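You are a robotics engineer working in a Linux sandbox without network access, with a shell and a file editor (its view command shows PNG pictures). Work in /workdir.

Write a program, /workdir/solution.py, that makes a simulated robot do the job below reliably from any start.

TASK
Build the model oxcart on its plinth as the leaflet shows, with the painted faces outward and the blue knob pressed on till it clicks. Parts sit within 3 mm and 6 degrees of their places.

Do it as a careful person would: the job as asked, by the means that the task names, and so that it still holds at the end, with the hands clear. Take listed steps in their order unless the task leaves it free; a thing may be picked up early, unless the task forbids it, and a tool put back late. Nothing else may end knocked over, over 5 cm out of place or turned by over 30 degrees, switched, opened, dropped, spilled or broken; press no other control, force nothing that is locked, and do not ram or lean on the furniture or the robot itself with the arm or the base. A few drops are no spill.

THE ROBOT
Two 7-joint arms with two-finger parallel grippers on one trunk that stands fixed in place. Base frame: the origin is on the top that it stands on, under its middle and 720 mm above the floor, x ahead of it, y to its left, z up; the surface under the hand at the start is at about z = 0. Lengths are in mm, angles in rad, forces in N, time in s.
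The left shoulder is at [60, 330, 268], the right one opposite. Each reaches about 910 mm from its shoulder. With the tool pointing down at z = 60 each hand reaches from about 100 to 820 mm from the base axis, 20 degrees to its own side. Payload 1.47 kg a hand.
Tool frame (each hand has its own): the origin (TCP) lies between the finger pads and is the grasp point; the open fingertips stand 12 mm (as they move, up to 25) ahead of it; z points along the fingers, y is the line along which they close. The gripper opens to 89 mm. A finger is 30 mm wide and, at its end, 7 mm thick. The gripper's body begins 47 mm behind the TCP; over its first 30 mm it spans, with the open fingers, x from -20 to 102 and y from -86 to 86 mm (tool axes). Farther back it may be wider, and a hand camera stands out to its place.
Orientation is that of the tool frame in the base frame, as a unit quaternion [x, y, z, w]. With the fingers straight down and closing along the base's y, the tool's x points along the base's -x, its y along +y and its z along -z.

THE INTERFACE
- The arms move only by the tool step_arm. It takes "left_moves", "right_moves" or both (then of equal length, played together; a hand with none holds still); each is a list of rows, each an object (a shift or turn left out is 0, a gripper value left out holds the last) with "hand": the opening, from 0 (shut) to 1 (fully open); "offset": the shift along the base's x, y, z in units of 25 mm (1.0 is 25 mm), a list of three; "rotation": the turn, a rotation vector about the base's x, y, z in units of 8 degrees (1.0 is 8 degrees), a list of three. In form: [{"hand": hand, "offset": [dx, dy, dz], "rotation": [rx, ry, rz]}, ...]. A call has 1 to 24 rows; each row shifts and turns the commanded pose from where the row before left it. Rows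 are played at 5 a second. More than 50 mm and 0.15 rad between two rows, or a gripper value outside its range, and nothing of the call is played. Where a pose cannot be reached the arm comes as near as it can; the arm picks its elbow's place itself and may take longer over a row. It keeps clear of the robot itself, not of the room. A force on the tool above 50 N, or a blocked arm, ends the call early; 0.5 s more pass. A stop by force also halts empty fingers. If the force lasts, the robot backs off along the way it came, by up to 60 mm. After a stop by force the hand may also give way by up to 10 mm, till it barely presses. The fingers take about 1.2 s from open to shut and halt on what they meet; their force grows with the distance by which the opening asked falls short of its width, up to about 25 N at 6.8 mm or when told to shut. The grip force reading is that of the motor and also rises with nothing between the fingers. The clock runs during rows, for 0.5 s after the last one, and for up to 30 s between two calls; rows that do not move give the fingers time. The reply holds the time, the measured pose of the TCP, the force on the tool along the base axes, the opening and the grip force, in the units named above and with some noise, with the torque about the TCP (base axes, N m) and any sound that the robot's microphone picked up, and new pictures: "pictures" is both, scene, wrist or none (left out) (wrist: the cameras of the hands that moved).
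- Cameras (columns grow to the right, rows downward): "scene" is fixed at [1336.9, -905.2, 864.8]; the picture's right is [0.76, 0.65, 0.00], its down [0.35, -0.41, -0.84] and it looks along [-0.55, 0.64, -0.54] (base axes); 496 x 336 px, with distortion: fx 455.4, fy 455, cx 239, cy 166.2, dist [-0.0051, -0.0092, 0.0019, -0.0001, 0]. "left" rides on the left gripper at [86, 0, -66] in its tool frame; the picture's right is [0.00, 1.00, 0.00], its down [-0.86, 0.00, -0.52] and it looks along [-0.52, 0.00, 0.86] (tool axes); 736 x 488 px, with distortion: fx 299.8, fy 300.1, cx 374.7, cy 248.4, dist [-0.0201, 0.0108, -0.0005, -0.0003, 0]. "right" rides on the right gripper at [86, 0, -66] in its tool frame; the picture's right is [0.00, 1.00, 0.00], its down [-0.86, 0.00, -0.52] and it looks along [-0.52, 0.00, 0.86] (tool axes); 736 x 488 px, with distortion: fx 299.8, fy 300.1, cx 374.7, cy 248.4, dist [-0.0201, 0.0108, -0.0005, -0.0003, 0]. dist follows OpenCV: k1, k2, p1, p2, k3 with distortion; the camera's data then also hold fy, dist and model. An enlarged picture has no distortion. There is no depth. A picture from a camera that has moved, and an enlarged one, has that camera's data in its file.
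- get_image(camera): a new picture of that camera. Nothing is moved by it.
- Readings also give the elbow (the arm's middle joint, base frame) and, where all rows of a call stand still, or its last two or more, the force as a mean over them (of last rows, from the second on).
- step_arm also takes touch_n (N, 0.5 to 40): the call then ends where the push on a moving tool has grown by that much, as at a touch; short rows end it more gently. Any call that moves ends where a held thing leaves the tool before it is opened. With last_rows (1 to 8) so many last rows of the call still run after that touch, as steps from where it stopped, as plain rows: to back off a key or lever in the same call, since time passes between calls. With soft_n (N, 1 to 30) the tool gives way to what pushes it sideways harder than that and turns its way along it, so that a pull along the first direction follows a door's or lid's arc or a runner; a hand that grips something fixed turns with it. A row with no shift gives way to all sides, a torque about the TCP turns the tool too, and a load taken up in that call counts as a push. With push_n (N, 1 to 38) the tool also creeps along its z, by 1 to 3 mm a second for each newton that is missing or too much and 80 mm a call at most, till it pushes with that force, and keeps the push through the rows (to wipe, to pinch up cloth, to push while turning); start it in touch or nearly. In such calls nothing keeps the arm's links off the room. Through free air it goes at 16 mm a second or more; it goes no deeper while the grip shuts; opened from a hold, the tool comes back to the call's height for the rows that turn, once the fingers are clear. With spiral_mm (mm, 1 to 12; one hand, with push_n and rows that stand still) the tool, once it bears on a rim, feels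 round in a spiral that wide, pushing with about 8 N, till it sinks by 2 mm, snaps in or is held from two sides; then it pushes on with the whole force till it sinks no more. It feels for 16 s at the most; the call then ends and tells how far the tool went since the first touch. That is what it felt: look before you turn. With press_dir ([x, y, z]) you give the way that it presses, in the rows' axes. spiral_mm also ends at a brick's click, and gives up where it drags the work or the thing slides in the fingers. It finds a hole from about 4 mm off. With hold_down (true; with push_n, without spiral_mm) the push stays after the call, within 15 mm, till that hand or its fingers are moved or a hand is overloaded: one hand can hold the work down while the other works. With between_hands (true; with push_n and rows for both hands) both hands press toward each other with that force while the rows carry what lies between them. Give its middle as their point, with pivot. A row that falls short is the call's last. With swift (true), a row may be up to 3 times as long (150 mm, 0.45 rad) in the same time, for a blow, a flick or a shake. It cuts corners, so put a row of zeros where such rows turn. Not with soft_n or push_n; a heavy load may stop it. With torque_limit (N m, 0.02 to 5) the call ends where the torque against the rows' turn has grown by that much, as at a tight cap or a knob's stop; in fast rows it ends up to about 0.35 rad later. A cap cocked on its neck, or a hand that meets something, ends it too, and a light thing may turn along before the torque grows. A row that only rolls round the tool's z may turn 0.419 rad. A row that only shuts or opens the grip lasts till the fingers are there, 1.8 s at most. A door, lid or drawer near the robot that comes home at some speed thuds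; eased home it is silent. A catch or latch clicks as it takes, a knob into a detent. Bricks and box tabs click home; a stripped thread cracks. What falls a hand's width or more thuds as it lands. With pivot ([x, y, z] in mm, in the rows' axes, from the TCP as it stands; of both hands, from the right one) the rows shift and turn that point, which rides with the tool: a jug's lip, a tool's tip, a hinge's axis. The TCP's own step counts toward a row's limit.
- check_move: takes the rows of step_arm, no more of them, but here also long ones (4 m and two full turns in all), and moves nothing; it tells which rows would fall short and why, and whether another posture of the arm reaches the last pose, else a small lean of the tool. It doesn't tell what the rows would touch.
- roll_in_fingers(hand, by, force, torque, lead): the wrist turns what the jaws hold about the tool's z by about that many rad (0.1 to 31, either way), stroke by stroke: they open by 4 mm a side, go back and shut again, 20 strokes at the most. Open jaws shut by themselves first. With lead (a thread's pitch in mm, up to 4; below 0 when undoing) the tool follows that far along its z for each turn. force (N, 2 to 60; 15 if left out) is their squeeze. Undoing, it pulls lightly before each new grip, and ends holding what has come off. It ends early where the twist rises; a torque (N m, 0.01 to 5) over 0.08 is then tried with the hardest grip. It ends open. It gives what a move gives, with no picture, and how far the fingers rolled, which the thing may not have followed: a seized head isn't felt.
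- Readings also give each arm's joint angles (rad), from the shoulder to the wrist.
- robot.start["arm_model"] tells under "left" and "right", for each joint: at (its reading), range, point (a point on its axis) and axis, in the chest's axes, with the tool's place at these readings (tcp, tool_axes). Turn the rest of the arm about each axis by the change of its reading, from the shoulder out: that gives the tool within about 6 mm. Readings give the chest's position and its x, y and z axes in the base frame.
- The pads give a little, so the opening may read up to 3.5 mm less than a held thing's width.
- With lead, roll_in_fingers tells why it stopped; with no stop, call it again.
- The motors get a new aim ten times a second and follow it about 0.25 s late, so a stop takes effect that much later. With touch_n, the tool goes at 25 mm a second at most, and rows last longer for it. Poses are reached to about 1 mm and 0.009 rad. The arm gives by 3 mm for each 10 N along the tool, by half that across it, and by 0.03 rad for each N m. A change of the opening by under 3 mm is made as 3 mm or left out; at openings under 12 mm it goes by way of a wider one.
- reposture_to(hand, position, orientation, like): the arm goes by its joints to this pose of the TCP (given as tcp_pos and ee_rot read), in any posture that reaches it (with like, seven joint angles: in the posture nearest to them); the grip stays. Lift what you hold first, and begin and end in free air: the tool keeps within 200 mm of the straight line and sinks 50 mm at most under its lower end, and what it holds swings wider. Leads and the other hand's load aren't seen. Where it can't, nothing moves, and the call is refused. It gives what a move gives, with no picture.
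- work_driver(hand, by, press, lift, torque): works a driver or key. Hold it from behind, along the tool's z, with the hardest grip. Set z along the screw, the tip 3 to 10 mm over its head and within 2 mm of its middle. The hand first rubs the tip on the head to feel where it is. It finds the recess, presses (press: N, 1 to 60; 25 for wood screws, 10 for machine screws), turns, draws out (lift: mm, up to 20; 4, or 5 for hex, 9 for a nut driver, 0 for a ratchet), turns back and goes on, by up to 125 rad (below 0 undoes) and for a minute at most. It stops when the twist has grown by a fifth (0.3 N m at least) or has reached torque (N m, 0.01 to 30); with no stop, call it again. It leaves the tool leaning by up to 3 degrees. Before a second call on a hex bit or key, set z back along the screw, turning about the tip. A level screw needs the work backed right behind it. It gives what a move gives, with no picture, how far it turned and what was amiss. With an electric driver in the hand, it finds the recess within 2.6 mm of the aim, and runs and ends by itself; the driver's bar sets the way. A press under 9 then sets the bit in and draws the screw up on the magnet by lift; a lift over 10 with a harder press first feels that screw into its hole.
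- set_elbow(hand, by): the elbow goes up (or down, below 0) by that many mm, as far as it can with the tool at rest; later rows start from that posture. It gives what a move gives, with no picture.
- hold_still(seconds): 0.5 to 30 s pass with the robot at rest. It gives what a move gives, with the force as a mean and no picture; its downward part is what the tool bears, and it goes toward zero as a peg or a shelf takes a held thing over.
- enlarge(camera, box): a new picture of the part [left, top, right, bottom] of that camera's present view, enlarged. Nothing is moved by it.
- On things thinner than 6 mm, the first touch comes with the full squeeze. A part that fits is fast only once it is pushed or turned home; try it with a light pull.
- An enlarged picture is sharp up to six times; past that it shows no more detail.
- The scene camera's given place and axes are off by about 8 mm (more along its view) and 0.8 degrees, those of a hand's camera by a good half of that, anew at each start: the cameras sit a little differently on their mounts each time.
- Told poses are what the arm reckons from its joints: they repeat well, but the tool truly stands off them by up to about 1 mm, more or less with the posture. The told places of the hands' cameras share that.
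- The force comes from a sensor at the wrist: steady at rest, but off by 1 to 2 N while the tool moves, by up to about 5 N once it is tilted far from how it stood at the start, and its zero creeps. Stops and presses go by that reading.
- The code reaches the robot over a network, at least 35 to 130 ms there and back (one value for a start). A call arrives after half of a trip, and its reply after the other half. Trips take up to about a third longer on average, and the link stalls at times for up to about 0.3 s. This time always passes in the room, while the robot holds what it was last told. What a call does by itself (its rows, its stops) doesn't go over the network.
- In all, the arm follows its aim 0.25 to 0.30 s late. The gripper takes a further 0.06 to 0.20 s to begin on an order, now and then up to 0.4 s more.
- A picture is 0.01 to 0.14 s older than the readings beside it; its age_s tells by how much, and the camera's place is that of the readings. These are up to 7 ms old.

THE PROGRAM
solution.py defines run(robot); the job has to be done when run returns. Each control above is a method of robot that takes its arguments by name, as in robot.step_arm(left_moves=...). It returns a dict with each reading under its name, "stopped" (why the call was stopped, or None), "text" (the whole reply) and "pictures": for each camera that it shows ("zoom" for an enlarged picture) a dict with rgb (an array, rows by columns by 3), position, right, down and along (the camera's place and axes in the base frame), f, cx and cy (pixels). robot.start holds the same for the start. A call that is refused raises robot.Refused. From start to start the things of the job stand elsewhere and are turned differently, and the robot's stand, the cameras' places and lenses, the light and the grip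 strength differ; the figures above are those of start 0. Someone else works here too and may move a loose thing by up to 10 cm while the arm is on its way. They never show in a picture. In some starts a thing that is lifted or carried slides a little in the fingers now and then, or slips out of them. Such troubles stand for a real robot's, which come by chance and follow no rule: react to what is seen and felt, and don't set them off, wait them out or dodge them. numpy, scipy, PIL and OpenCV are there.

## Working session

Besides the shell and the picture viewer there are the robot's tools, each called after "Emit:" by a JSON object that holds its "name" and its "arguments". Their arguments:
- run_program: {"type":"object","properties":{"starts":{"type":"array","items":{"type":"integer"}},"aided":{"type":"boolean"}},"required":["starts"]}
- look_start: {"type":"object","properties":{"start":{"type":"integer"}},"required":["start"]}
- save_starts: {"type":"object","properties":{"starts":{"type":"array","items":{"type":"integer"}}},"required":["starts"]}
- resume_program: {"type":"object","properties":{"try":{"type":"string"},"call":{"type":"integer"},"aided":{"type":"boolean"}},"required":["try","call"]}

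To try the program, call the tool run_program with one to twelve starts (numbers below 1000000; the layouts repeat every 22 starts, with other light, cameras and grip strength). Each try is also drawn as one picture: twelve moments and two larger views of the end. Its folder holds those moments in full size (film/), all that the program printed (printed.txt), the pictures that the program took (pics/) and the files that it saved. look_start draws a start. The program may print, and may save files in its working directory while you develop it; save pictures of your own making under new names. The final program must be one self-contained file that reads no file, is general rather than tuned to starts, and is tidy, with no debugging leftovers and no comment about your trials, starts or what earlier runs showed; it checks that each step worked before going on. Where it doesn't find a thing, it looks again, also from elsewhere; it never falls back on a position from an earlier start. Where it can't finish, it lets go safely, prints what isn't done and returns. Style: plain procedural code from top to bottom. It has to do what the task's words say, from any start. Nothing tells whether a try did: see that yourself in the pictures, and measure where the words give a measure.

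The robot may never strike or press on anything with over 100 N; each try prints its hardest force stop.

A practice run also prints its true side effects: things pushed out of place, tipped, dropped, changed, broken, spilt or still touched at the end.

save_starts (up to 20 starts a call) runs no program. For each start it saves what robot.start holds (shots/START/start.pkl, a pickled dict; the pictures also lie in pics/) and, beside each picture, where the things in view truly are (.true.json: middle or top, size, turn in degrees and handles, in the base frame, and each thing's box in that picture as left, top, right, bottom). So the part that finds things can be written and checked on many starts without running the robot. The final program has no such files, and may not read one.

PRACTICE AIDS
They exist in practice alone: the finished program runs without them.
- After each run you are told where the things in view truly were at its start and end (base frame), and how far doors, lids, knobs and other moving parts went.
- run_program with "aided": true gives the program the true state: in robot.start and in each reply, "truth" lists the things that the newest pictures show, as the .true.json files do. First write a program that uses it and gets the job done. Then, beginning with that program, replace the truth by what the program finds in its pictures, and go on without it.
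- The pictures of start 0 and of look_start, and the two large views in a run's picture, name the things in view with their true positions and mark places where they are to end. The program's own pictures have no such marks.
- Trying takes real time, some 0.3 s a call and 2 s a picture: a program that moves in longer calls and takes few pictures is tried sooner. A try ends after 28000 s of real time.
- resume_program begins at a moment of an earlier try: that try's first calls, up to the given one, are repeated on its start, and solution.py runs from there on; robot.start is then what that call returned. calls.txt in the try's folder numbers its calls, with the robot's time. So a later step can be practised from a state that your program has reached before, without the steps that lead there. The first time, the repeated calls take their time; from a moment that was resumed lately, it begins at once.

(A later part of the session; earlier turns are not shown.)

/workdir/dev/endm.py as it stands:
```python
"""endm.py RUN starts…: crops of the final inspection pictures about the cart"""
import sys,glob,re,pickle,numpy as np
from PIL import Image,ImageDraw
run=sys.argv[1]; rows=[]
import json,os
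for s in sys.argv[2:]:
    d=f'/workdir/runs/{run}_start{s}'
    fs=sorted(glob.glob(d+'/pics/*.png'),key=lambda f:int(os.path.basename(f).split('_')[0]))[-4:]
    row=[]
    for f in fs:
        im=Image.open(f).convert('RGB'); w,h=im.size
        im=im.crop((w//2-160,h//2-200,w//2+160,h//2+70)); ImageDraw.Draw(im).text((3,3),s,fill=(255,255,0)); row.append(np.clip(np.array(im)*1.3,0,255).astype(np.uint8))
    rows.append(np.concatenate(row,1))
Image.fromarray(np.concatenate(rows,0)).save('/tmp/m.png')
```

Emit:
{"name": "run_program", "arguments": {"starts": [112,115,116,139,118,120,121,122,145,129,131,158]}}

```text
start 112: the program ran to its end; ended at 1357 s after 845 calls; force stops 0; side effects: none; picture: runs/036_start112/film.png
truly, at the start (base frame, mm): dark plinth middle [482.0, -70.0, 37.0], turned 90.0 degrees; red chassis middle [479.0, -351.0, 40.0], turned 87.0 degrees; painted wheel middle [496.0, -437.0, 63.0], turned 177.0 degrees; brass linchpin middle [534.0, -498.0, 21.0], turned 126.0 degrees; painted wheel middle [506.0, -267.0, 63.0], turned -3.0 degrees; brass linchpin middle [641.0, -414.0, 29.0], turned -101.0 degrees; cart floor middle [426.0, 125.0, 21.0], turned 87.0 degrees; painted cart side middle [434.0, 233.0, 50.0], turned -93.0 degrees; painted cart side middle [436.0, 277.0, 50.0], turned 87.0 degrees; painted end gate middle [404.0, 330.0, 37.0], turned 177.0 degrees; painted end gate middle [504.0, 325.0, 37.0], turned 177.0 degrees; little coffee sack middle [625.0, 75.0, 45.0], turned -93.0 degrees; little coffee sack middle [599.0, 432.0, 37.0], turned 118.0 degrees; yellow tie bar middle [541.0, 145.0, 14.0], turned 87.0 degrees; yellow tie bar middle [648.0, 187.0, 14.0], turned 79.0 degrees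; green yoke middle [323.0, 420.0, 12.0], turned 16.0 degrees
truly, at the end (base frame, mm): dark plinth middle [482.0, -70.0, 37.0], turned 90.0 degrees; red chassis middle [521.0, -70.0, 85.0], turned 90.0 degrees; painted wheel middle [432.0, -137.0, 71.0], turned 180.0 degrees; brass linchpin middle [433.0, -156.0, 80.0], turned 18.0 degrees; painted wheel middle [433.0, -2.0, 71.0], turned 0.0 degrees; cart floor middle [433.0, -70.0, 88.0], turned 89.0 degrees; painted cart side middle [434.0, -28.0, 123.0], turned 90.0 degrees; painted cart side middle [433.0, -112.0, 123.0], turned -91.0 degrees; painted end gate middle [372.0, -69.0, 122.0], turned -91.0 degrees; painted end gate middle [495.0, -71.0, 122.0], turned 89.0 degrees; little coffee sack middle [461.0, -70.0, 130.0], turned -83.0 degrees; little coffee sack middle [405.0, -69.0, 130.0], turned 49.0 degrees; yellow tie bar middle [495.0, -70.0, 157.0], turned -91.0 degrees; yellow tie bar middle [371.0, -69.0, 157.0], turned 90.0 degrees; green yoke middle [609.0, -71.0, 87.0], turned -91.0 degrees; blue knob middle [609.0, -71.0, 108.0], turned 160.0 degrees
The oxcart is built and the knob has clicked.

start 115: the program ran to its end; ended at 1510 s after 905 calls; force stops 0; side effects: none; picture: runs/036_start115/film.png
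truly, at the start (base frame, mm): dark plinth middle [469.0, -59.0, 37.0], turned 92.0 degrees; red chassis middle [486.0, -345.0, 40.0], turned 90.0 degrees; painted wheel middle [508.0, -431.0, 63.0], turned -180.0 degrees; brass linchpin middle [592.0, -498.0, 21.0], turned -154.0 degrees; painted wheel middle [508.0, -259.0, 63.0], turned 0.0 degrees; brass linchpin middle [401.0, -189.0, 21.0], turned -135.0 degrees; cart floor middle [437.0, 130.0, 21.0], turned 90.0 degrees; painted cart side middle [440.0, 238.0, 50.0], turned -90.0 degrees; painted cart side middle [440.0, 282.0, 50.0], turned 90.0 degrees; painted end gate middle [405.0, 333.0, 37.0], turned -180.0 degrees; painted end gate middle [505.0, 333.0, 37.0], turned -180.0 degrees; little coffee sack middle [556.0, 430.0, 37.0], turned -81.0 degrees; little coffee sack middle [632.0, 350.0, 45.0], turned 7.0 degrees; yellow tie bar middle [551.0, 155.0, 14.0], turned 90.0 degrees; yellow tie bar middle [593.0, 155.0, 14.0], turned 90.0 degrees; green yoke middle [659.0, -44.0, 12.0], turned -76.0 degrees
truly, at the end (base frame, mm): dark plinth middle [469.0, -59.0, 37.0], turned 93.0 degrees; red chassis middle [508.0, -58.0, 85.0], turned 92.0 degrees; painted wheel middle [417.0, 5.0, 71.0], turned 1.0 degrees; brass linchpin middle [417.0, 26.0, 80.0], turned 76.0 degrees; painted wheel middle [422.0, -128.0, 71.0], turned -179.0 degrees; cart floor middle [419.0, -61.0, 88.0], turned 92.0 degrees; painted cart side middle [418.0, -19.0, 123.0], turned 93.0 degrees; painted cart side middle [422.0, -103.0, 123.0], turned -87.0 degrees; painted end gate middle [482.0, -58.0, 122.0], turned 92.0 degrees; painted end gate middle [358.0, -63.0, 122.0], turned 92.0 degrees; little coffee sack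 middle [391.0, -62.0, 130.0], turned 91.0 degrees; little coffee sack middle [447.0, -60.0, 130.0], turned 164.0 degrees; yellow tie bar middle [482.0, -58.0, 157.0], turned 93.0 degrees; yellow tie bar middle [358.0, -64.0, 157.0], turned 93.0 degrees; green yoke middle [595.0, -55.0, 87.0], turned 94.0 degrees; blue knob middle [595.0, -55.0, 108.0], turned -53.0 degrees
The oxcart is built and the knob has clicked.

start 116: the program ran to its end; ended at 1387 s after 844 calls; force stops 0; side effects: none; picture: runs/036_start116/film.png
truly, at the start (base frame, mm): dark plinth middle [461.0, -70.0, 37.0], turned 92.0 degrees; red chassis middle [486.0, -344.0, 40.0], turned 90.0 degrees; painted wheel middle [509.0, -430.0, 63.0], turned -180.0 degrees; brass linchpin middle [687.0, -317.0, 21.0], turned 50.0 degrees; painted wheel middle [508.0, -259.0, 63.0], turned 0.0 degrees; brass linchpin middle [691.0, -122.0, 21.0], turned -95.0 degrees; cart floor middle [437.0, 130.0, 21.0], turned 90.0 degrees; painted cart side middle [440.0, 238.0, 50.0], turned -90.0 degrees; painted cart side middle [440.0, 282.0, 50.0], turned 90.0 degrees; painted end gate middle [405.0, 333.0, 37.0], turned -180.0 degrees; painted end gate middle [505.0, 333.0, 37.0], turned -180.0 degrees; little coffee sack middle [558.0, 264.0, 45.0], turned 92.0 degrees; little coffee sack middle [505.0, 422.0, 37.0], turned 52.0 degrees; yellow tie bar middle [551.0, 155.0, 14.0], turned 90.0 degrees; yellow tie bar middle [694.0, 307.0, 6.0], turned -94.0 degrees; green yoke middle [675.0, 65.0, 12.0], turned 76.0 degrees
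truly, at the end (base frame, mm): dark plinth middle [462.0, -71.0, 37.0], turned 93.0 degrees; red chassis middle [500.0, -69.0, 85.0], turned 92.0 degrees; painted wheel middle [414.0, -140.0, 71.0], turned -178.0 degrees; brass linchpin middle [416.0, -159.0, 80.0], turned -104.0 degrees; cart floor middle [412.0, -73.0, 88.0], turned 92.0 degrees; painted cart side middle [411.0, -31.0, 123.0], turned 93.0 degrees; painted cart side middle [414.0, -115.0, 123.0], turned -88.0 degrees; painted end gate middle [475.0, -71.0, 122.0], turned 92.0 degrees; painted end gate middle [351.0, -76.0, 122.0], turned -88.0 degrees; little coffee sack middle [440.0, -71.0, 130.0], turned -120.0 degrees; little coffee sack middle [385.0, -74.0, 130.0], turned -124.0 degrees; yellow tie bar middle [475.0, -71.0, 157.0], turned 92.0 degrees; yellow tie bar middle [351.0, -76.0, 157.0], turned -88.0 degrees; green yoke middle [588.0, -66.0, 87.0], turned 92.0 degrees; blue knob middle [588.0, -66.0, 108.0], turned 30.0 degrees; corn mill crank middle [490.0, 629.0, 185.0], turned to -0.0 degrees (shut 0.0, open 360.0)
truly, parts that move: corn mill crank turns from 0 (shut) to 360 (open) degrees: -0 at the start, -0 to -0 on the way, -0 at the end
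Setback: there is no clear way for the left hand.
The oxcart is built and the knob has clicked.

start 139: the program ran to its end; ended at 2023 s after 1096 calls; force stops 0; side effects: none; picture: runs/036_start139/film.png
truly, at the start (base frame, mm): dark plinth middle [476.0, -12.0, 37.0], turned 84.0 degrees; red chassis middle [490.0, -303.0, 40.0], turned 85.0 degrees; painted wheel middle [504.0, -390.0, 63.0], turned 175.0 degrees; brass linchpin middle [493.0, -150.0, 9.0], turned 169.0 degrees; painted wheel middle [519.0, -220.0, 63.0], turned -5.0 degrees; brass linchpin middle [694.0, -25.0, 21.0], turned -52.0 degrees; cart floor middle [437.0, 180.0, 21.0], turned 90.0 degrees; painted cart side middle [440.0, 288.0, 50.0], turned -90.0 degrees; painted cart side middle [440.0, 332.0, 50.0], turned 90.0 degrees; painted end gate middle [405.0, 383.0, 37.0], turned 180.0 degrees; painted end gate middle [505.0, 383.0, 37.0], turned 180.0 degrees; little coffee sack middle [319.0, 389.0, 37.0], turned -168.0 degrees; little coffee sack middle [685.0, 345.0, 37.0], turned -162.0 degrees; yellow tie bar middle [536.0, 450.0, 6.0], turned -18.0 degrees; yellow tie bar middle [375.0, 462.0, 6.0], turned -166.0 degrees; green yoke middle [640.0, 243.0, 20.0], turned 8.0 degrees
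truly, at the end (base frame, mm): dark plinth middle [476.0, -12.0, 37.0], turned 84.0 degrees; red chassis middle [514.0, -15.0, 85.0], turned 84.0 degrees; painted wheel middle [433.0, 59.0, 71.0], turned -3.0 degrees; brass linchpin middle [418.0, -93.0, 80.0], turned -65.0 degrees; painted wheel middle [420.0, -73.0, 71.0], turned 175.0 degrees; brass linchpin middle [435.0, 80.0, 80.0], turned -71.0 degrees; cart floor middle [426.0, -7.0, 88.0], turned 84.0 degrees; painted cart side middle [431.0, 35.0, 123.0], turned 84.0 degrees; painted cart side middle [423.0, -49.0, 123.0], turned -96.0 degrees; painted end gate middle [489.0, -13.0, 122.0], turned -96.0 degrees; painted end gate middle [365.0, 0.0, 122.0], turned -96.0 degrees; little coffee sack middle [399.0, -4.0, 130.0], turned -1.0 degrees; little coffee sack middle [454.0, -9.0, 130.0], turned 125.0 degrees; yellow tie bar middle [365.0, 0.0, 157.0], turned 84.0 degrees; yellow tie bar middle [489.0, -13.0, 157.0], turned -96.0 degrees; green yoke middle [601.0, -23.0, 87.0], turned -96.0 degrees
Setback: no grip was found in which the pin can be set in.
Setback: there is no clear way for the right hand.
Setback: there is no clear way for the right hand.
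Setback: the left hand was stopped in row 6 (left hand): the held thing left the tool; the commanded pose is now the measured one.
Setback: the side slipped out of the fingers.
Setback: a side is nowhere to be seen.
The oxcart is built and the knob has clicked.

start 118: the program ran to its end; ended at 1498 s after 846 calls; force stops 0; side effects: none; picture: runs/036_start118/film.png
truly, at the start (base frame, mm): dark plinth middle [486.0, -81.0, 37.0], turned 90.0 degrees; red chassis middle [467.0, -348.0, 40.0], turned 87.0 degrees; painted wheel middle [485.0, -434.0, 63.0], turned 177.0 degrees; brass linchpin middle [621.0, -240.0, 29.0], turned -67.0 degrees; painted wheel middle [494.0, -263.0, 63.0], turned -3.0 degrees; brass linchpin middle [498.0, -493.0, 21.0], turned 67.0 degrees; cart floor middle [425.0, 112.0, 21.0], turned 89.0 degrees; painted cart side middle [431.0, 220.0, 50.0], turned -91.0 degrees; painted cart side middle [432.0, 264.0, 50.0], turned 89.0 degrees; painted end gate middle [398.0, 316.0, 37.0], turned 179.0 degrees; painted end gate middle [498.0, 313.0, 37.0], turned 179.0 degrees; little coffee sack middle [636.0, 256.0, 45.0], turned -129.0 degrees; little coffee sack middle [656.0, 433.0, 37.0], turned 84.0 degrees; yellow tie bar middle [540.0, 134.0, 14.0], turned 89.0 degrees; yellow tie bar middle [607.0, 130.0, 14.0], turned 63.0 degrees; green yoke middle [457.0, 414.0, 12.0], turned -30.0 degrees
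truly, at the end (base frame, mm): dark plinth middle [486.0, -81.0, 37.0], turned 90.0 degrees; red chassis middle [525.0, -82.0, 85.0], turned 90.0 degrees; painted wheel middle [436.0, -14.0, 71.0], turned 0.0 degrees; brass linchpin middle [435.0, 5.0, 80.0], turned 15.0 degrees; painted wheel middle [437.0, -148.0, 71.0], turned -180.0 degrees; brass linchpin middle [437.0, -169.0, 80.0], turned -107.0 degrees; cart floor middle [437.0, -82.0, 88.0], turned 90.0 degrees; painted cart side middle [437.0, -41.0, 123.0], turned 90.0 degrees; painted cart side middle [437.0, -124.0, 123.0], turned -90.0 degrees; painted end gate middle [375.0, -83.0, 122.0], turned -90.0 degrees; painted end gate middle [499.0, -83.0, 122.0], turned 90.0 degrees; little coffee sack middle [408.0, -82.0, 130.0], turned -118.0 degrees; little coffee sack middle [465.0, -82.0, 130.0], turned 162.0 degrees; yellow tie bar middle [499.0, -83.0, 157.0], turned 90.0 degrees; yellow tie bar middle [375.0, -82.0, 157.0], turned 90.0 degrees; green yoke middle [613.0, -81.0, 87.0], turned 90.0 degrees
The oxcart is built and the knob has clicked.

start 120: the program ran to its end; ended at 1482 s after 883 calls; force stops 0; side effects: none; picture: runs/036_start120/film.png
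truly, at the start (base frame, mm): dark plinth middle [477.0, -85.0, 37.0], turned 91.0 degrees; red chassis middle [489.0, -353.0, 40.0], turned 87.0 degrees; painted wheel middle [506.0, -440.0, 63.0], turned 177.0 degrees; brass linchpin middle [651.0, -90.0, 21.0], turned -96.0 degrees; painted wheel middle [516.0, -269.0, 63.0], turned -3.0 degrees; brass linchpin middle [679.0, -171.0, 21.0], turned 109.0 degrees; cart floor middle [437.0, 130.0, 21.0], turned 90.0 degrees; painted cart side middle [440.0, 238.0, 50.0], turned -90.0 degrees; painted cart side middle [440.0, 282.0, 50.0], turned 90.0 degrees; painted end gate middle [405.0, 333.0, 37.0], turned 180.0 degrees; painted end gate middle [505.0, 333.0, 37.0], turned 180.0 degrees; little coffee sack middle [455.0, 433.0, 37.0], turned -57.0 degrees; little coffee sack middle [651.0, 155.0, 45.0], turned -14.0 degrees; yellow tie bar middle [551.0, 155.0, 14.0], turned 90.0 degrees; yellow tie bar middle [646.0, 61.0, 6.0], turned -178.0 degrees; green yoke middle [589.0, 437.0, 12.0], turned 171.0 degrees
truly, at the end (base frame, mm): dark plinth middle [477.0, -85.0, 37.0], turned 91.0 degrees; red chassis middle [515.0, -85.0, 85.0], turned 91.0 degrees; painted wheel middle [428.0, -153.0, 71.0], turned -180.0 degrees; brass linchpin middle [428.0, -173.0, 80.0], turned -142.0 degrees; painted wheel middle [426.0, -20.0, 71.0], turned 1.0 degrees; brass linchpin middle [426.0, 1.0, 80.0], turned -95.0 degrees; cart floor middle [427.0, -86.0, 88.0], turned 91.0 degrees; painted cart side middle [427.0, -43.0, 123.0], turned 91.0 degrees; painted cart side middle [428.0, -128.0, 123.0], turned -89.0 degrees; painted end gate middle [365.0, -87.0, 122.0], turned -89.0 degrees; painted end gate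 middle [490.0, -85.0, 122.0], turned 91.0 degrees; little coffee sack middle [399.0, -85.0, 130.0], turned -76.0 degrees; little coffee sack middle [456.0, -86.0, 130.0], turned -77.0 degrees; yellow tie bar middle [490.0, -85.0, 157.0], turned 91.0 degrees; yellow tie bar middle [366.0, -86.0, 157.0], turned 91.0 degrees; green yoke middle [603.0, -84.0, 87.0], turned -89.0 degrees
The oxcart is built and the knob has clicked.

start 121: the program ran to its end; ended at 1534 s after 875 calls; force stops 0; side effects: none; picture: runs/036_start121/film.png
truly, at the start (base frame, mm): dark plinth middle [476.0, -54.0, 37.0], turned 85.0 degrees; red chassis middle [485.0, -345.0, 40.0], turned 90.0 degrees; painted wheel middle [508.0, -431.0, 63.0], turned 180.0 degrees; brass linchpin middle [661.0, -500.0, 21.0], turned 29.0 degrees; painted wheel middle [508.0, -260.0, 63.0], turned 0.0 degrees; brass linchpin middle [470.0, -503.0, 21.0], turned 50.0 degrees; cart floor middle [437.0, 130.0, 21.0], turned 90.0 degrees; painted cart side middle [440.0, 238.0, 50.0], turned -90.0 degrees; painted cart side middle [440.0, 282.0, 50.0], turned 90.0 degrees; painted end gate middle [405.0, 333.0, 37.0], turned 180.0 degrees; painted end gate middle [505.0, 333.0, 37.0], turned 180.0 degrees; little coffee sack middle [306.0, 285.0, 37.0], turned 176.0 degrees; little coffee sack middle [651.0, 424.0, 37.0], turned -54.0 degrees; yellow tie bar middle [350.0, 412.0, 6.0], turned -34.0 degrees; yellow tie bar middle [506.0, 427.0, 6.0], turned -30.0 degrees; green yoke middle [640.0, 121.0, 20.0], turned -150.0 degrees
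truly, at the end (base frame, mm): dark plinth middle [476.0, -54.0, 37.0], turned 85.0 degrees; red chassis middle [514.0, -57.0, 85.0], turned 85.0 degrees; painted wheel middle [421.0, -116.0, 71.0], turned 175.0 degrees; brass linchpin middle [419.0, -136.0, 80.0], turned 121.0 degrees; cart floor middle [426.0, -50.0, 88.0], turned 85.0 degrees; painted cart side middle [431.0, -9.0, 123.0], turned 85.0 degrees; painted cart side middle [423.0, -92.0, 123.0], turned -95.0 degrees; painted end gate middle [365.0, -45.0, 122.0], turned 85.0 degrees; painted end gate middle [489.0, -56.0, 122.0], turned 85.0 degrees; little coffee sack middle [398.0, -47.0, 130.0], turned -57.0 degrees; little coffee sack middle [454.0, -54.0, 130.0], turned 52.0 degrees; yellow tie bar middle [489.0, -56.0, 157.0], turned 85.0 degrees; yellow tie bar middle [365.0, -45.0, 157.0], turned -95.0 degrees; green yoke middle [602.0, -65.0, 87.0], turned 85.0 degrees; blue knob middle [602.0, -65.0, 108.0], turned 175.0 degrees; corn mill crank middle [490.0, 629.0, 185.0], turned to -0.0 degrees (shut 0.0, open 360.0)
truly, parts that move: corn mill crank turns from 0 (shut) to 360 (open) degrees: -0 at the start, -0 to -0 on the way, -0 at the end
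Setback: the left hand was stopped in row 9 (left hand): the held thing left the tool; the commanded pose is now the measured one.
Setback: the gate slipped out of the fingers.
The oxcart is built and the knob has clicked.

start 122: the program ran to its end; ended at 1386 s after 850 calls; force stops 0; side effects: none; picture: runs/036_start122/film.png
truly, at the start (base frame, mm): dark plinth middle [475.0, -26.0, 37.0], turned 89.0 degrees; red chassis middle [485.0, -295.0, 40.0], turned 90.0 degrees; painted wheel middle [508.0, -381.0, 63.0], turned 180.0 degrees; brass linchpin middle [690.0, -86.0, 21.0], turned -91.0 degrees; painted wheel middle [508.0, -210.0, 63.0], turned 0.0 degrees; brass linchpin middle [663.0, -456.0, 21.0], turned -79.0 degrees; cart floor middle [432.0, 177.0, 21.0], turned 91.0 degrees; painted cart side middle [433.0, 285.0, 50.0], turned -89.0 degrees; painted cart side middle [432.0, 330.0, 50.0], turned 91.0 degrees; painted end gate middle [397.0, 380.0, 37.0], turned -179.0 degrees; painted end gate middle [497.0, 381.0, 37.0], turned -179.0 degrees; little coffee sack middle [560.0, 320.0, 45.0], turned 91.0 degrees; little coffee sack middle [636.0, 405.0, 45.0], turned 62.0 degrees; yellow tie bar middle [550.0, 155.0, 14.0], turned 95.0 degrees; yellow tie bar middle [588.0, 205.0, 14.0], turned 91.0 degrees; green yoke middle [652.0, 212.0, 20.0], turned 80.0 degrees
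truly, at the end (base frame, mm): dark plinth middle [475.0, -26.0, 37.0], turned 90.0 degrees; red chassis middle [514.0, -26.0, 85.0], turned 90.0 degrees; painted wheel middle [425.0, -94.0, 71.0], turned 180.0 degrees; brass linchpin middle [426.0, -112.0, 80.0], turned -102.0 degrees; painted wheel middle [425.0, 41.0, 71.0], turned 0.0 degrees; brass linchpin middle [425.0, 61.0, 80.0], turned 158.0 degrees; cart floor middle [426.0, -25.0, 88.0], turned 90.0 degrees; painted cart side middle [426.0, 17.0, 123.0], turned 90.0 degrees; painted cart side middle [426.0, -67.0, 123.0], turned -90.0 degrees; painted end gate middle [364.0, -26.0, 122.0], turned -90.0 degrees; painted end gate middle [488.0, -25.0, 122.0], turned 90.0 degrees; little coffee sack middle [453.0, -25.0, 130.0], turned -106.0 degrees; little coffee sack middle [399.0, -26.0, 130.0], turned 19.0 degrees; yellow tie bar middle [489.0, -25.0, 157.0], turned -90.0 degrees; yellow tie bar middle [364.0, -25.0, 157.0], turned 90.0 degrees; green yoke middle [602.0, -26.0, 87.0], turned 90.0 degrees
The oxcart is built and the knob has clicked.

start 145: the program ran to its end; ended at 1451 s after 851 calls; force stops 0; side effects: none; picture: runs/036_start145/film.png
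truly, at the start (base frame, mm): dark plinth middle [468.0, -18.0, 37.0], turned -89.0 degrees; red chassis middle [476.0, -312.0, 40.0], turned 84.0 degrees; painted wheel middle [490.0, -399.0, 63.0], turned 174.0 degrees; brass linchpin middle [613.0, -324.0, 29.0], turned -31.0 degrees; painted wheel middle [507.0, -229.0, 63.0], turned -6.0 degrees; brass linchpin middle [668.0, -128.0, 21.0], turned -9.0 degrees; cart floor middle [443.0, 178.0, 21.0], turned 90.0 degrees; painted cart side middle [447.0, 285.0, 50.0], turned -90.0 degrees; painted cart side middle [447.0, 330.0, 50.0], turned 90.0 degrees; painted end gate middle [413.0, 381.0, 37.0], turned 180.0 degrees; painted end gate middle [513.0, 380.0, 37.0], turned 180.0 degrees; little coffee sack middle [564.0, 481.0, 37.0], turned 61.0 degrees; little coffee sack middle [639.0, 234.0, 45.0], turned -89.0 degrees; yellow tie bar middle [580.0, 178.0, 14.0], turned 97.0 degrees; yellow tie bar middle [461.0, 469.0, 6.0], turned 53.0 degrees; green yoke middle [668.0, 13.0, 12.0], turned 109.0 degrees
truly, at the end (base frame, mm): dark plinth middle [468.0, -17.0, 37.0], turned -89.0 degrees; red chassis middle [430.0, -18.0, 85.0], turned -89.0 degrees; painted wheel middle [518.0, 51.0, 71.0], turned 1.0 degrees; painted wheel middle [520.0, -84.0, 71.0], turned -180.0 degrees; brass linchpin middle [518.0, 70.0, 80.0], turned 137.0 degrees; cart floor middle [519.0, -17.0, 88.0], turned 91.0 degrees; painted cart side middle [520.0, -60.0, 123.0], turned -89.0 degrees; painted cart side middle [519.0, 25.0, 123.0], turned 91.0 degrees; painted end gate middle [581.0, -18.0, 122.0], turned 91.0 degrees; painted end gate middle [457.0, -19.0, 122.0], turned 91.0 degrees; little coffee sack middle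 [492.0, -18.0, 130.0], turned -162.0 degrees; little coffee sack middle [546.0, -17.0, 130.0], turned 97.0 degrees; yellow tie bar middle [582.0, -17.0, 157.0], turned -90.0 degrees; yellow tie bar middle [458.0, -18.0, 157.0], turned 91.0 degrees; green yoke middle [342.0, -18.0, 87.0], turned 91.0 degrees; blue knob middle [343.0, -19.0, 108.0], turned -163.0 degrees
Setback: no grip was found in which the knob can be set in.
The oxcart is built and the knob has clicked.

start 129: the program ran to its end; ended at 1500 s after 912 calls; force stops 0; side effects: none; picture: runs/036_start129/film.png
truly, at the start (base frame, mm): dark plinth middle [477.0, -12.0, 37.0], turned 94.0 degrees; red chassis middle [480.0, -305.0, 40.0], turned 92.0 degrees; painted wheel middle [506.0, -390.0, 63.0], turned -178.0 degrees; brass linchpin middle [597.0, -148.0, 9.0], turned -18.0 degrees; painted wheel middle [499.0, -219.0, 63.0], turned 2.0 degrees; brass linchpin middle [675.0, 32.0, 21.0], turned -157.0 degrees; cart floor middle [437.0, 180.0, 21.0], turned 90.0 degrees; painted cart side middle [440.0, 288.0, 50.0], turned -90.0 degrees; painted cart side middle [440.0, 332.0, 50.0], turned 90.0 degrees; painted end gate middle [405.0, 383.0, 37.0], turned -180.0 degrees; painted end gate middle [505.0, 383.0, 37.0], turned -180.0 degrees; little coffee sack middle [493.0, 473.0, 37.0], turned -106.0 degrees; little coffee sack middle [587.0, 488.0, 37.0], turned -159.0 degrees; yellow tie bar middle [552.0, 166.0, 14.0], turned 81.0 degrees; yellow tie bar middle [644.0, 222.0, 14.0], turned 77.0 degrees; green yoke middle [697.0, 180.0, 12.0], turned -87.0 degrees
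truly, at the end (base frame, mm): dark plinth middle [477.0, -15.0, 37.0], turned 94.0 degrees; red chassis middle [515.0, -12.0, 85.0], turned 94.0 degrees; painted wheel middle [423.0, 48.0, 72.0], turned 3.0 degrees; brass linchpin middle [433.0, -105.0, 80.0], turned 126.0 degrees; painted wheel middle [431.0, -84.0, 71.0], turned -176.0 degrees; brass linchpin middle [420.0, 68.0, 80.0], turned -135.0 degrees; cart floor middle [427.0, -19.0, 88.0], turned 94.0 degrees; painted cart side middle [425.0, 23.0, 123.0], turned 94.0 degrees; painted cart side middle [431.0, -61.0, 123.0], turned -86.0 degrees; painted end gate middle [366.0, -23.0, 122.0], turned -86.0 degrees; painted end gate middle [489.0, -15.0, 122.0], turned 94.0 degrees; little coffee sack middle [400.0, -21.0, 130.0], turned -23.0 degrees; little coffee sack middle [456.0, -17.0, 130.0], turned 160.0 degrees; yellow tie bar middle [490.0, -15.0, 157.0], turned 94.0 degrees; yellow tie bar middle [366.0, -23.0, 157.0], turned 94.0 degrees; green yoke middle [603.0, -6.0, 87.0], turned 94.0 degrees
The oxcart is built and the knob has clicked.

start 131: the program ran to its end; ended at 1541 s after 914 calls; force stops 0; side effects: none; picture: runs/036_start131/film.png
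truly, at the start (base frame, mm): dark plinth middle [455.0, -84.0, 37.0], turned 91.0 degrees; red chassis middle [485.0, -345.0, 40.0], turned 90.0 degrees; painted wheel middle [508.0, -431.0, 63.0], turned 180.0 degrees; brass linchpin middle [700.0, -407.0, 21.0], turned -144.0 degrees; painted wheel middle [508.0, -260.0, 63.0], turned 0.0 degrees; brass linchpin middle [455.0, -491.0, 21.0], turned 41.0 degrees; cart floor middle [423.0, 123.0, 21.0], turned 88.0 degrees; painted cart side middle [430.0, 230.0, 50.0], turned -92.0 degrees; painted cart side middle [431.0, 275.0, 50.0], turned 88.0 degrees; painted end gate middle [398.0, 327.0, 37.0], turned 178.0 degrees; painted end gate middle [498.0, 323.0, 37.0], turned 178.0 degrees; little coffee sack middle [558.0, 258.0, 45.0], turned 88.0 degrees; little coffee sack middle [668.0, 140.0, 41.0], turned -113.0 degrees; yellow tie bar middle [532.0, 115.0, 14.0], turned -97.0 degrees; yellow tie bar middle [681.0, 1.0, 6.0], turned -87.0 degrees; green yoke middle [411.0, 416.0, 12.0], turned 33.0 degrees
truly, at the end (base frame, mm): dark plinth middle [456.0, -84.0, 37.0], turned 91.0 degrees; red chassis middle [494.0, -82.0, 85.0], turned 92.0 degrees; painted wheel middle [404.0, -17.0, 71.0], turned -178.0 degrees; painted wheel middle [408.0, -152.0, 72.0], turned -176.0 degrees; brass linchpin middle [408.0, -172.0, 81.0], turned -103.0 degrees; cart floor middle [406.0, -85.0, 88.0], turned 92.0 degrees; painted cart side middle [405.0, -43.0, 123.0], turned 91.0 degrees; painted cart side middle [408.0, -127.0, 123.0], turned -89.0 degrees; painted end gate middle [344.0, -86.0, 122.0], turned 92.0 degrees; painted end gate middle [468.0, -83.0, 122.0], turned 92.0 degrees; little coffee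 sack middle [434.0, -84.0, 130.0], turned -145.0 degrees; little coffee sack middle [379.0, -85.0, 130.0], turned 56.0 degrees; yellow tie bar middle [468.0, -84.0, 157.0], turned 91.0 degrees; yellow tie bar middle [345.0, -87.0, 157.0], turned -89.0 degrees; green yoke middle [582.0, -80.0, 87.0], turned 92.0 degrees; blue knob middle [582.0, -80.0, 108.0], turned 125.0 degrees
The oxcart is built and the knob has clicked.

start 158: the program ran to its end; ended at 1579 s after 883 calls; force stops 0; side effects: none; picture: runs/036_start158/film.png
truly, at the start (base frame, mm): dark plinth middle [490.0, -15.0, 37.0], turned 90.0 degrees; red chassis middle [485.0, -271.0, 40.0], turned 90.0 degrees; painted wheel middle [507.0, -356.0, 63.0], turned 180.0 degrees; brass linchpin middle [620.0, -469.0, 21.0], turned -67.0 degrees; painted wheel middle [508.0, -185.0, 63.0], turned 0.0 degrees; brass linchpin middle [702.0, -374.0, 21.0], turned -11.0 degrees; cart floor middle [437.0, 180.0, 21.0], turned 90.0 degrees; painted cart side middle [440.0, 288.0, 50.0], turned -90.0 degrees; painted cart side middle [440.0, 332.0, 50.0], turned 90.0 degrees; painted end gate middle [405.0, 383.0, 37.0], turned -180.0 degrees; painted end gate middle [505.0, 383.0, 37.0], turned -180.0 degrees; little coffee sack middle [534.0, 457.0, 37.0], turned 92.0 degrees; little coffee sack middle [302.0, 448.0, 37.0], turned 171.0 degrees; yellow tie bar middle [682.0, 161.0, 6.0], turned 91.0 degrees; yellow tie bar middle [325.0, 86.0, 6.0], turned 82.0 degrees; green yoke middle [689.0, 339.0, 12.0], turned 100.0 degrees
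truly, at the end (base frame, mm): dark plinth middle [490.0, -15.0, 37.0], turned 90.0 degrees; red chassis middle [529.0, -14.0, 85.0], turned 90.0 degrees; painted wheel middle [440.0, 52.0, 71.0], turned 0.0 degrees; brass linchpin middle [441.0, 72.0, 80.0], turned 79.0 degrees; cart floor middle [441.0, -15.0, 88.0], turned 90.0 degrees; painted cart side middle [441.0, 27.0, 123.0], turned 90.0 degrees; painted cart side middle [441.0, -57.0, 123.0], turned -90.0 degrees; painted end gate middle [503.0, -15.0, 122.0], turned 90.0 degrees; painted end gate middle [378.0, -15.0, 122.0], turned 90.0 degrees; little coffee sack middle [469.0, -15.0, 130.0], turned 18.0 degrees; little coffee sack middle [413.0, -15.0, 130.0], turned 1.0 degrees; yellow tie bar middle [503.0, -15.0, 157.0], turned -90.0 degrees; yellow tie bar middle [379.0, -16.0, 157.0], turned 90.0 degrees; green yoke middle [617.0, -14.0, 87.0], turned -90.0 degrees; blue knob middle [616.0, -14.0, 108.0], turned 159.0 degrees; corn mill crank middle [490.0, 679.0, 185.0], turned to -0.0 degrees (shut 0.0, open 360.0)
truly, parts that move: corn mill crank turns from 0 (shut) to 360 (open) degrees: -0 at the start, -0 to -0 on the way, -0 at the end
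Setback: the bar did not come between the fingers.
The oxcart is built and the knob has clicked.
```

```bash
cd /workdir/dev; ./py endm.py 036 112 115 116 139 118 120 && cp /tmp/m.png /tmp/m1.png; ./py endm.py 036 121 122 145 129 131 158 && cp /tmp/m.png /tmp/m2.png; cmp /workdir/runs/036_start158/solution.py /workdir/solution.py && echo same
```

```text
same
```

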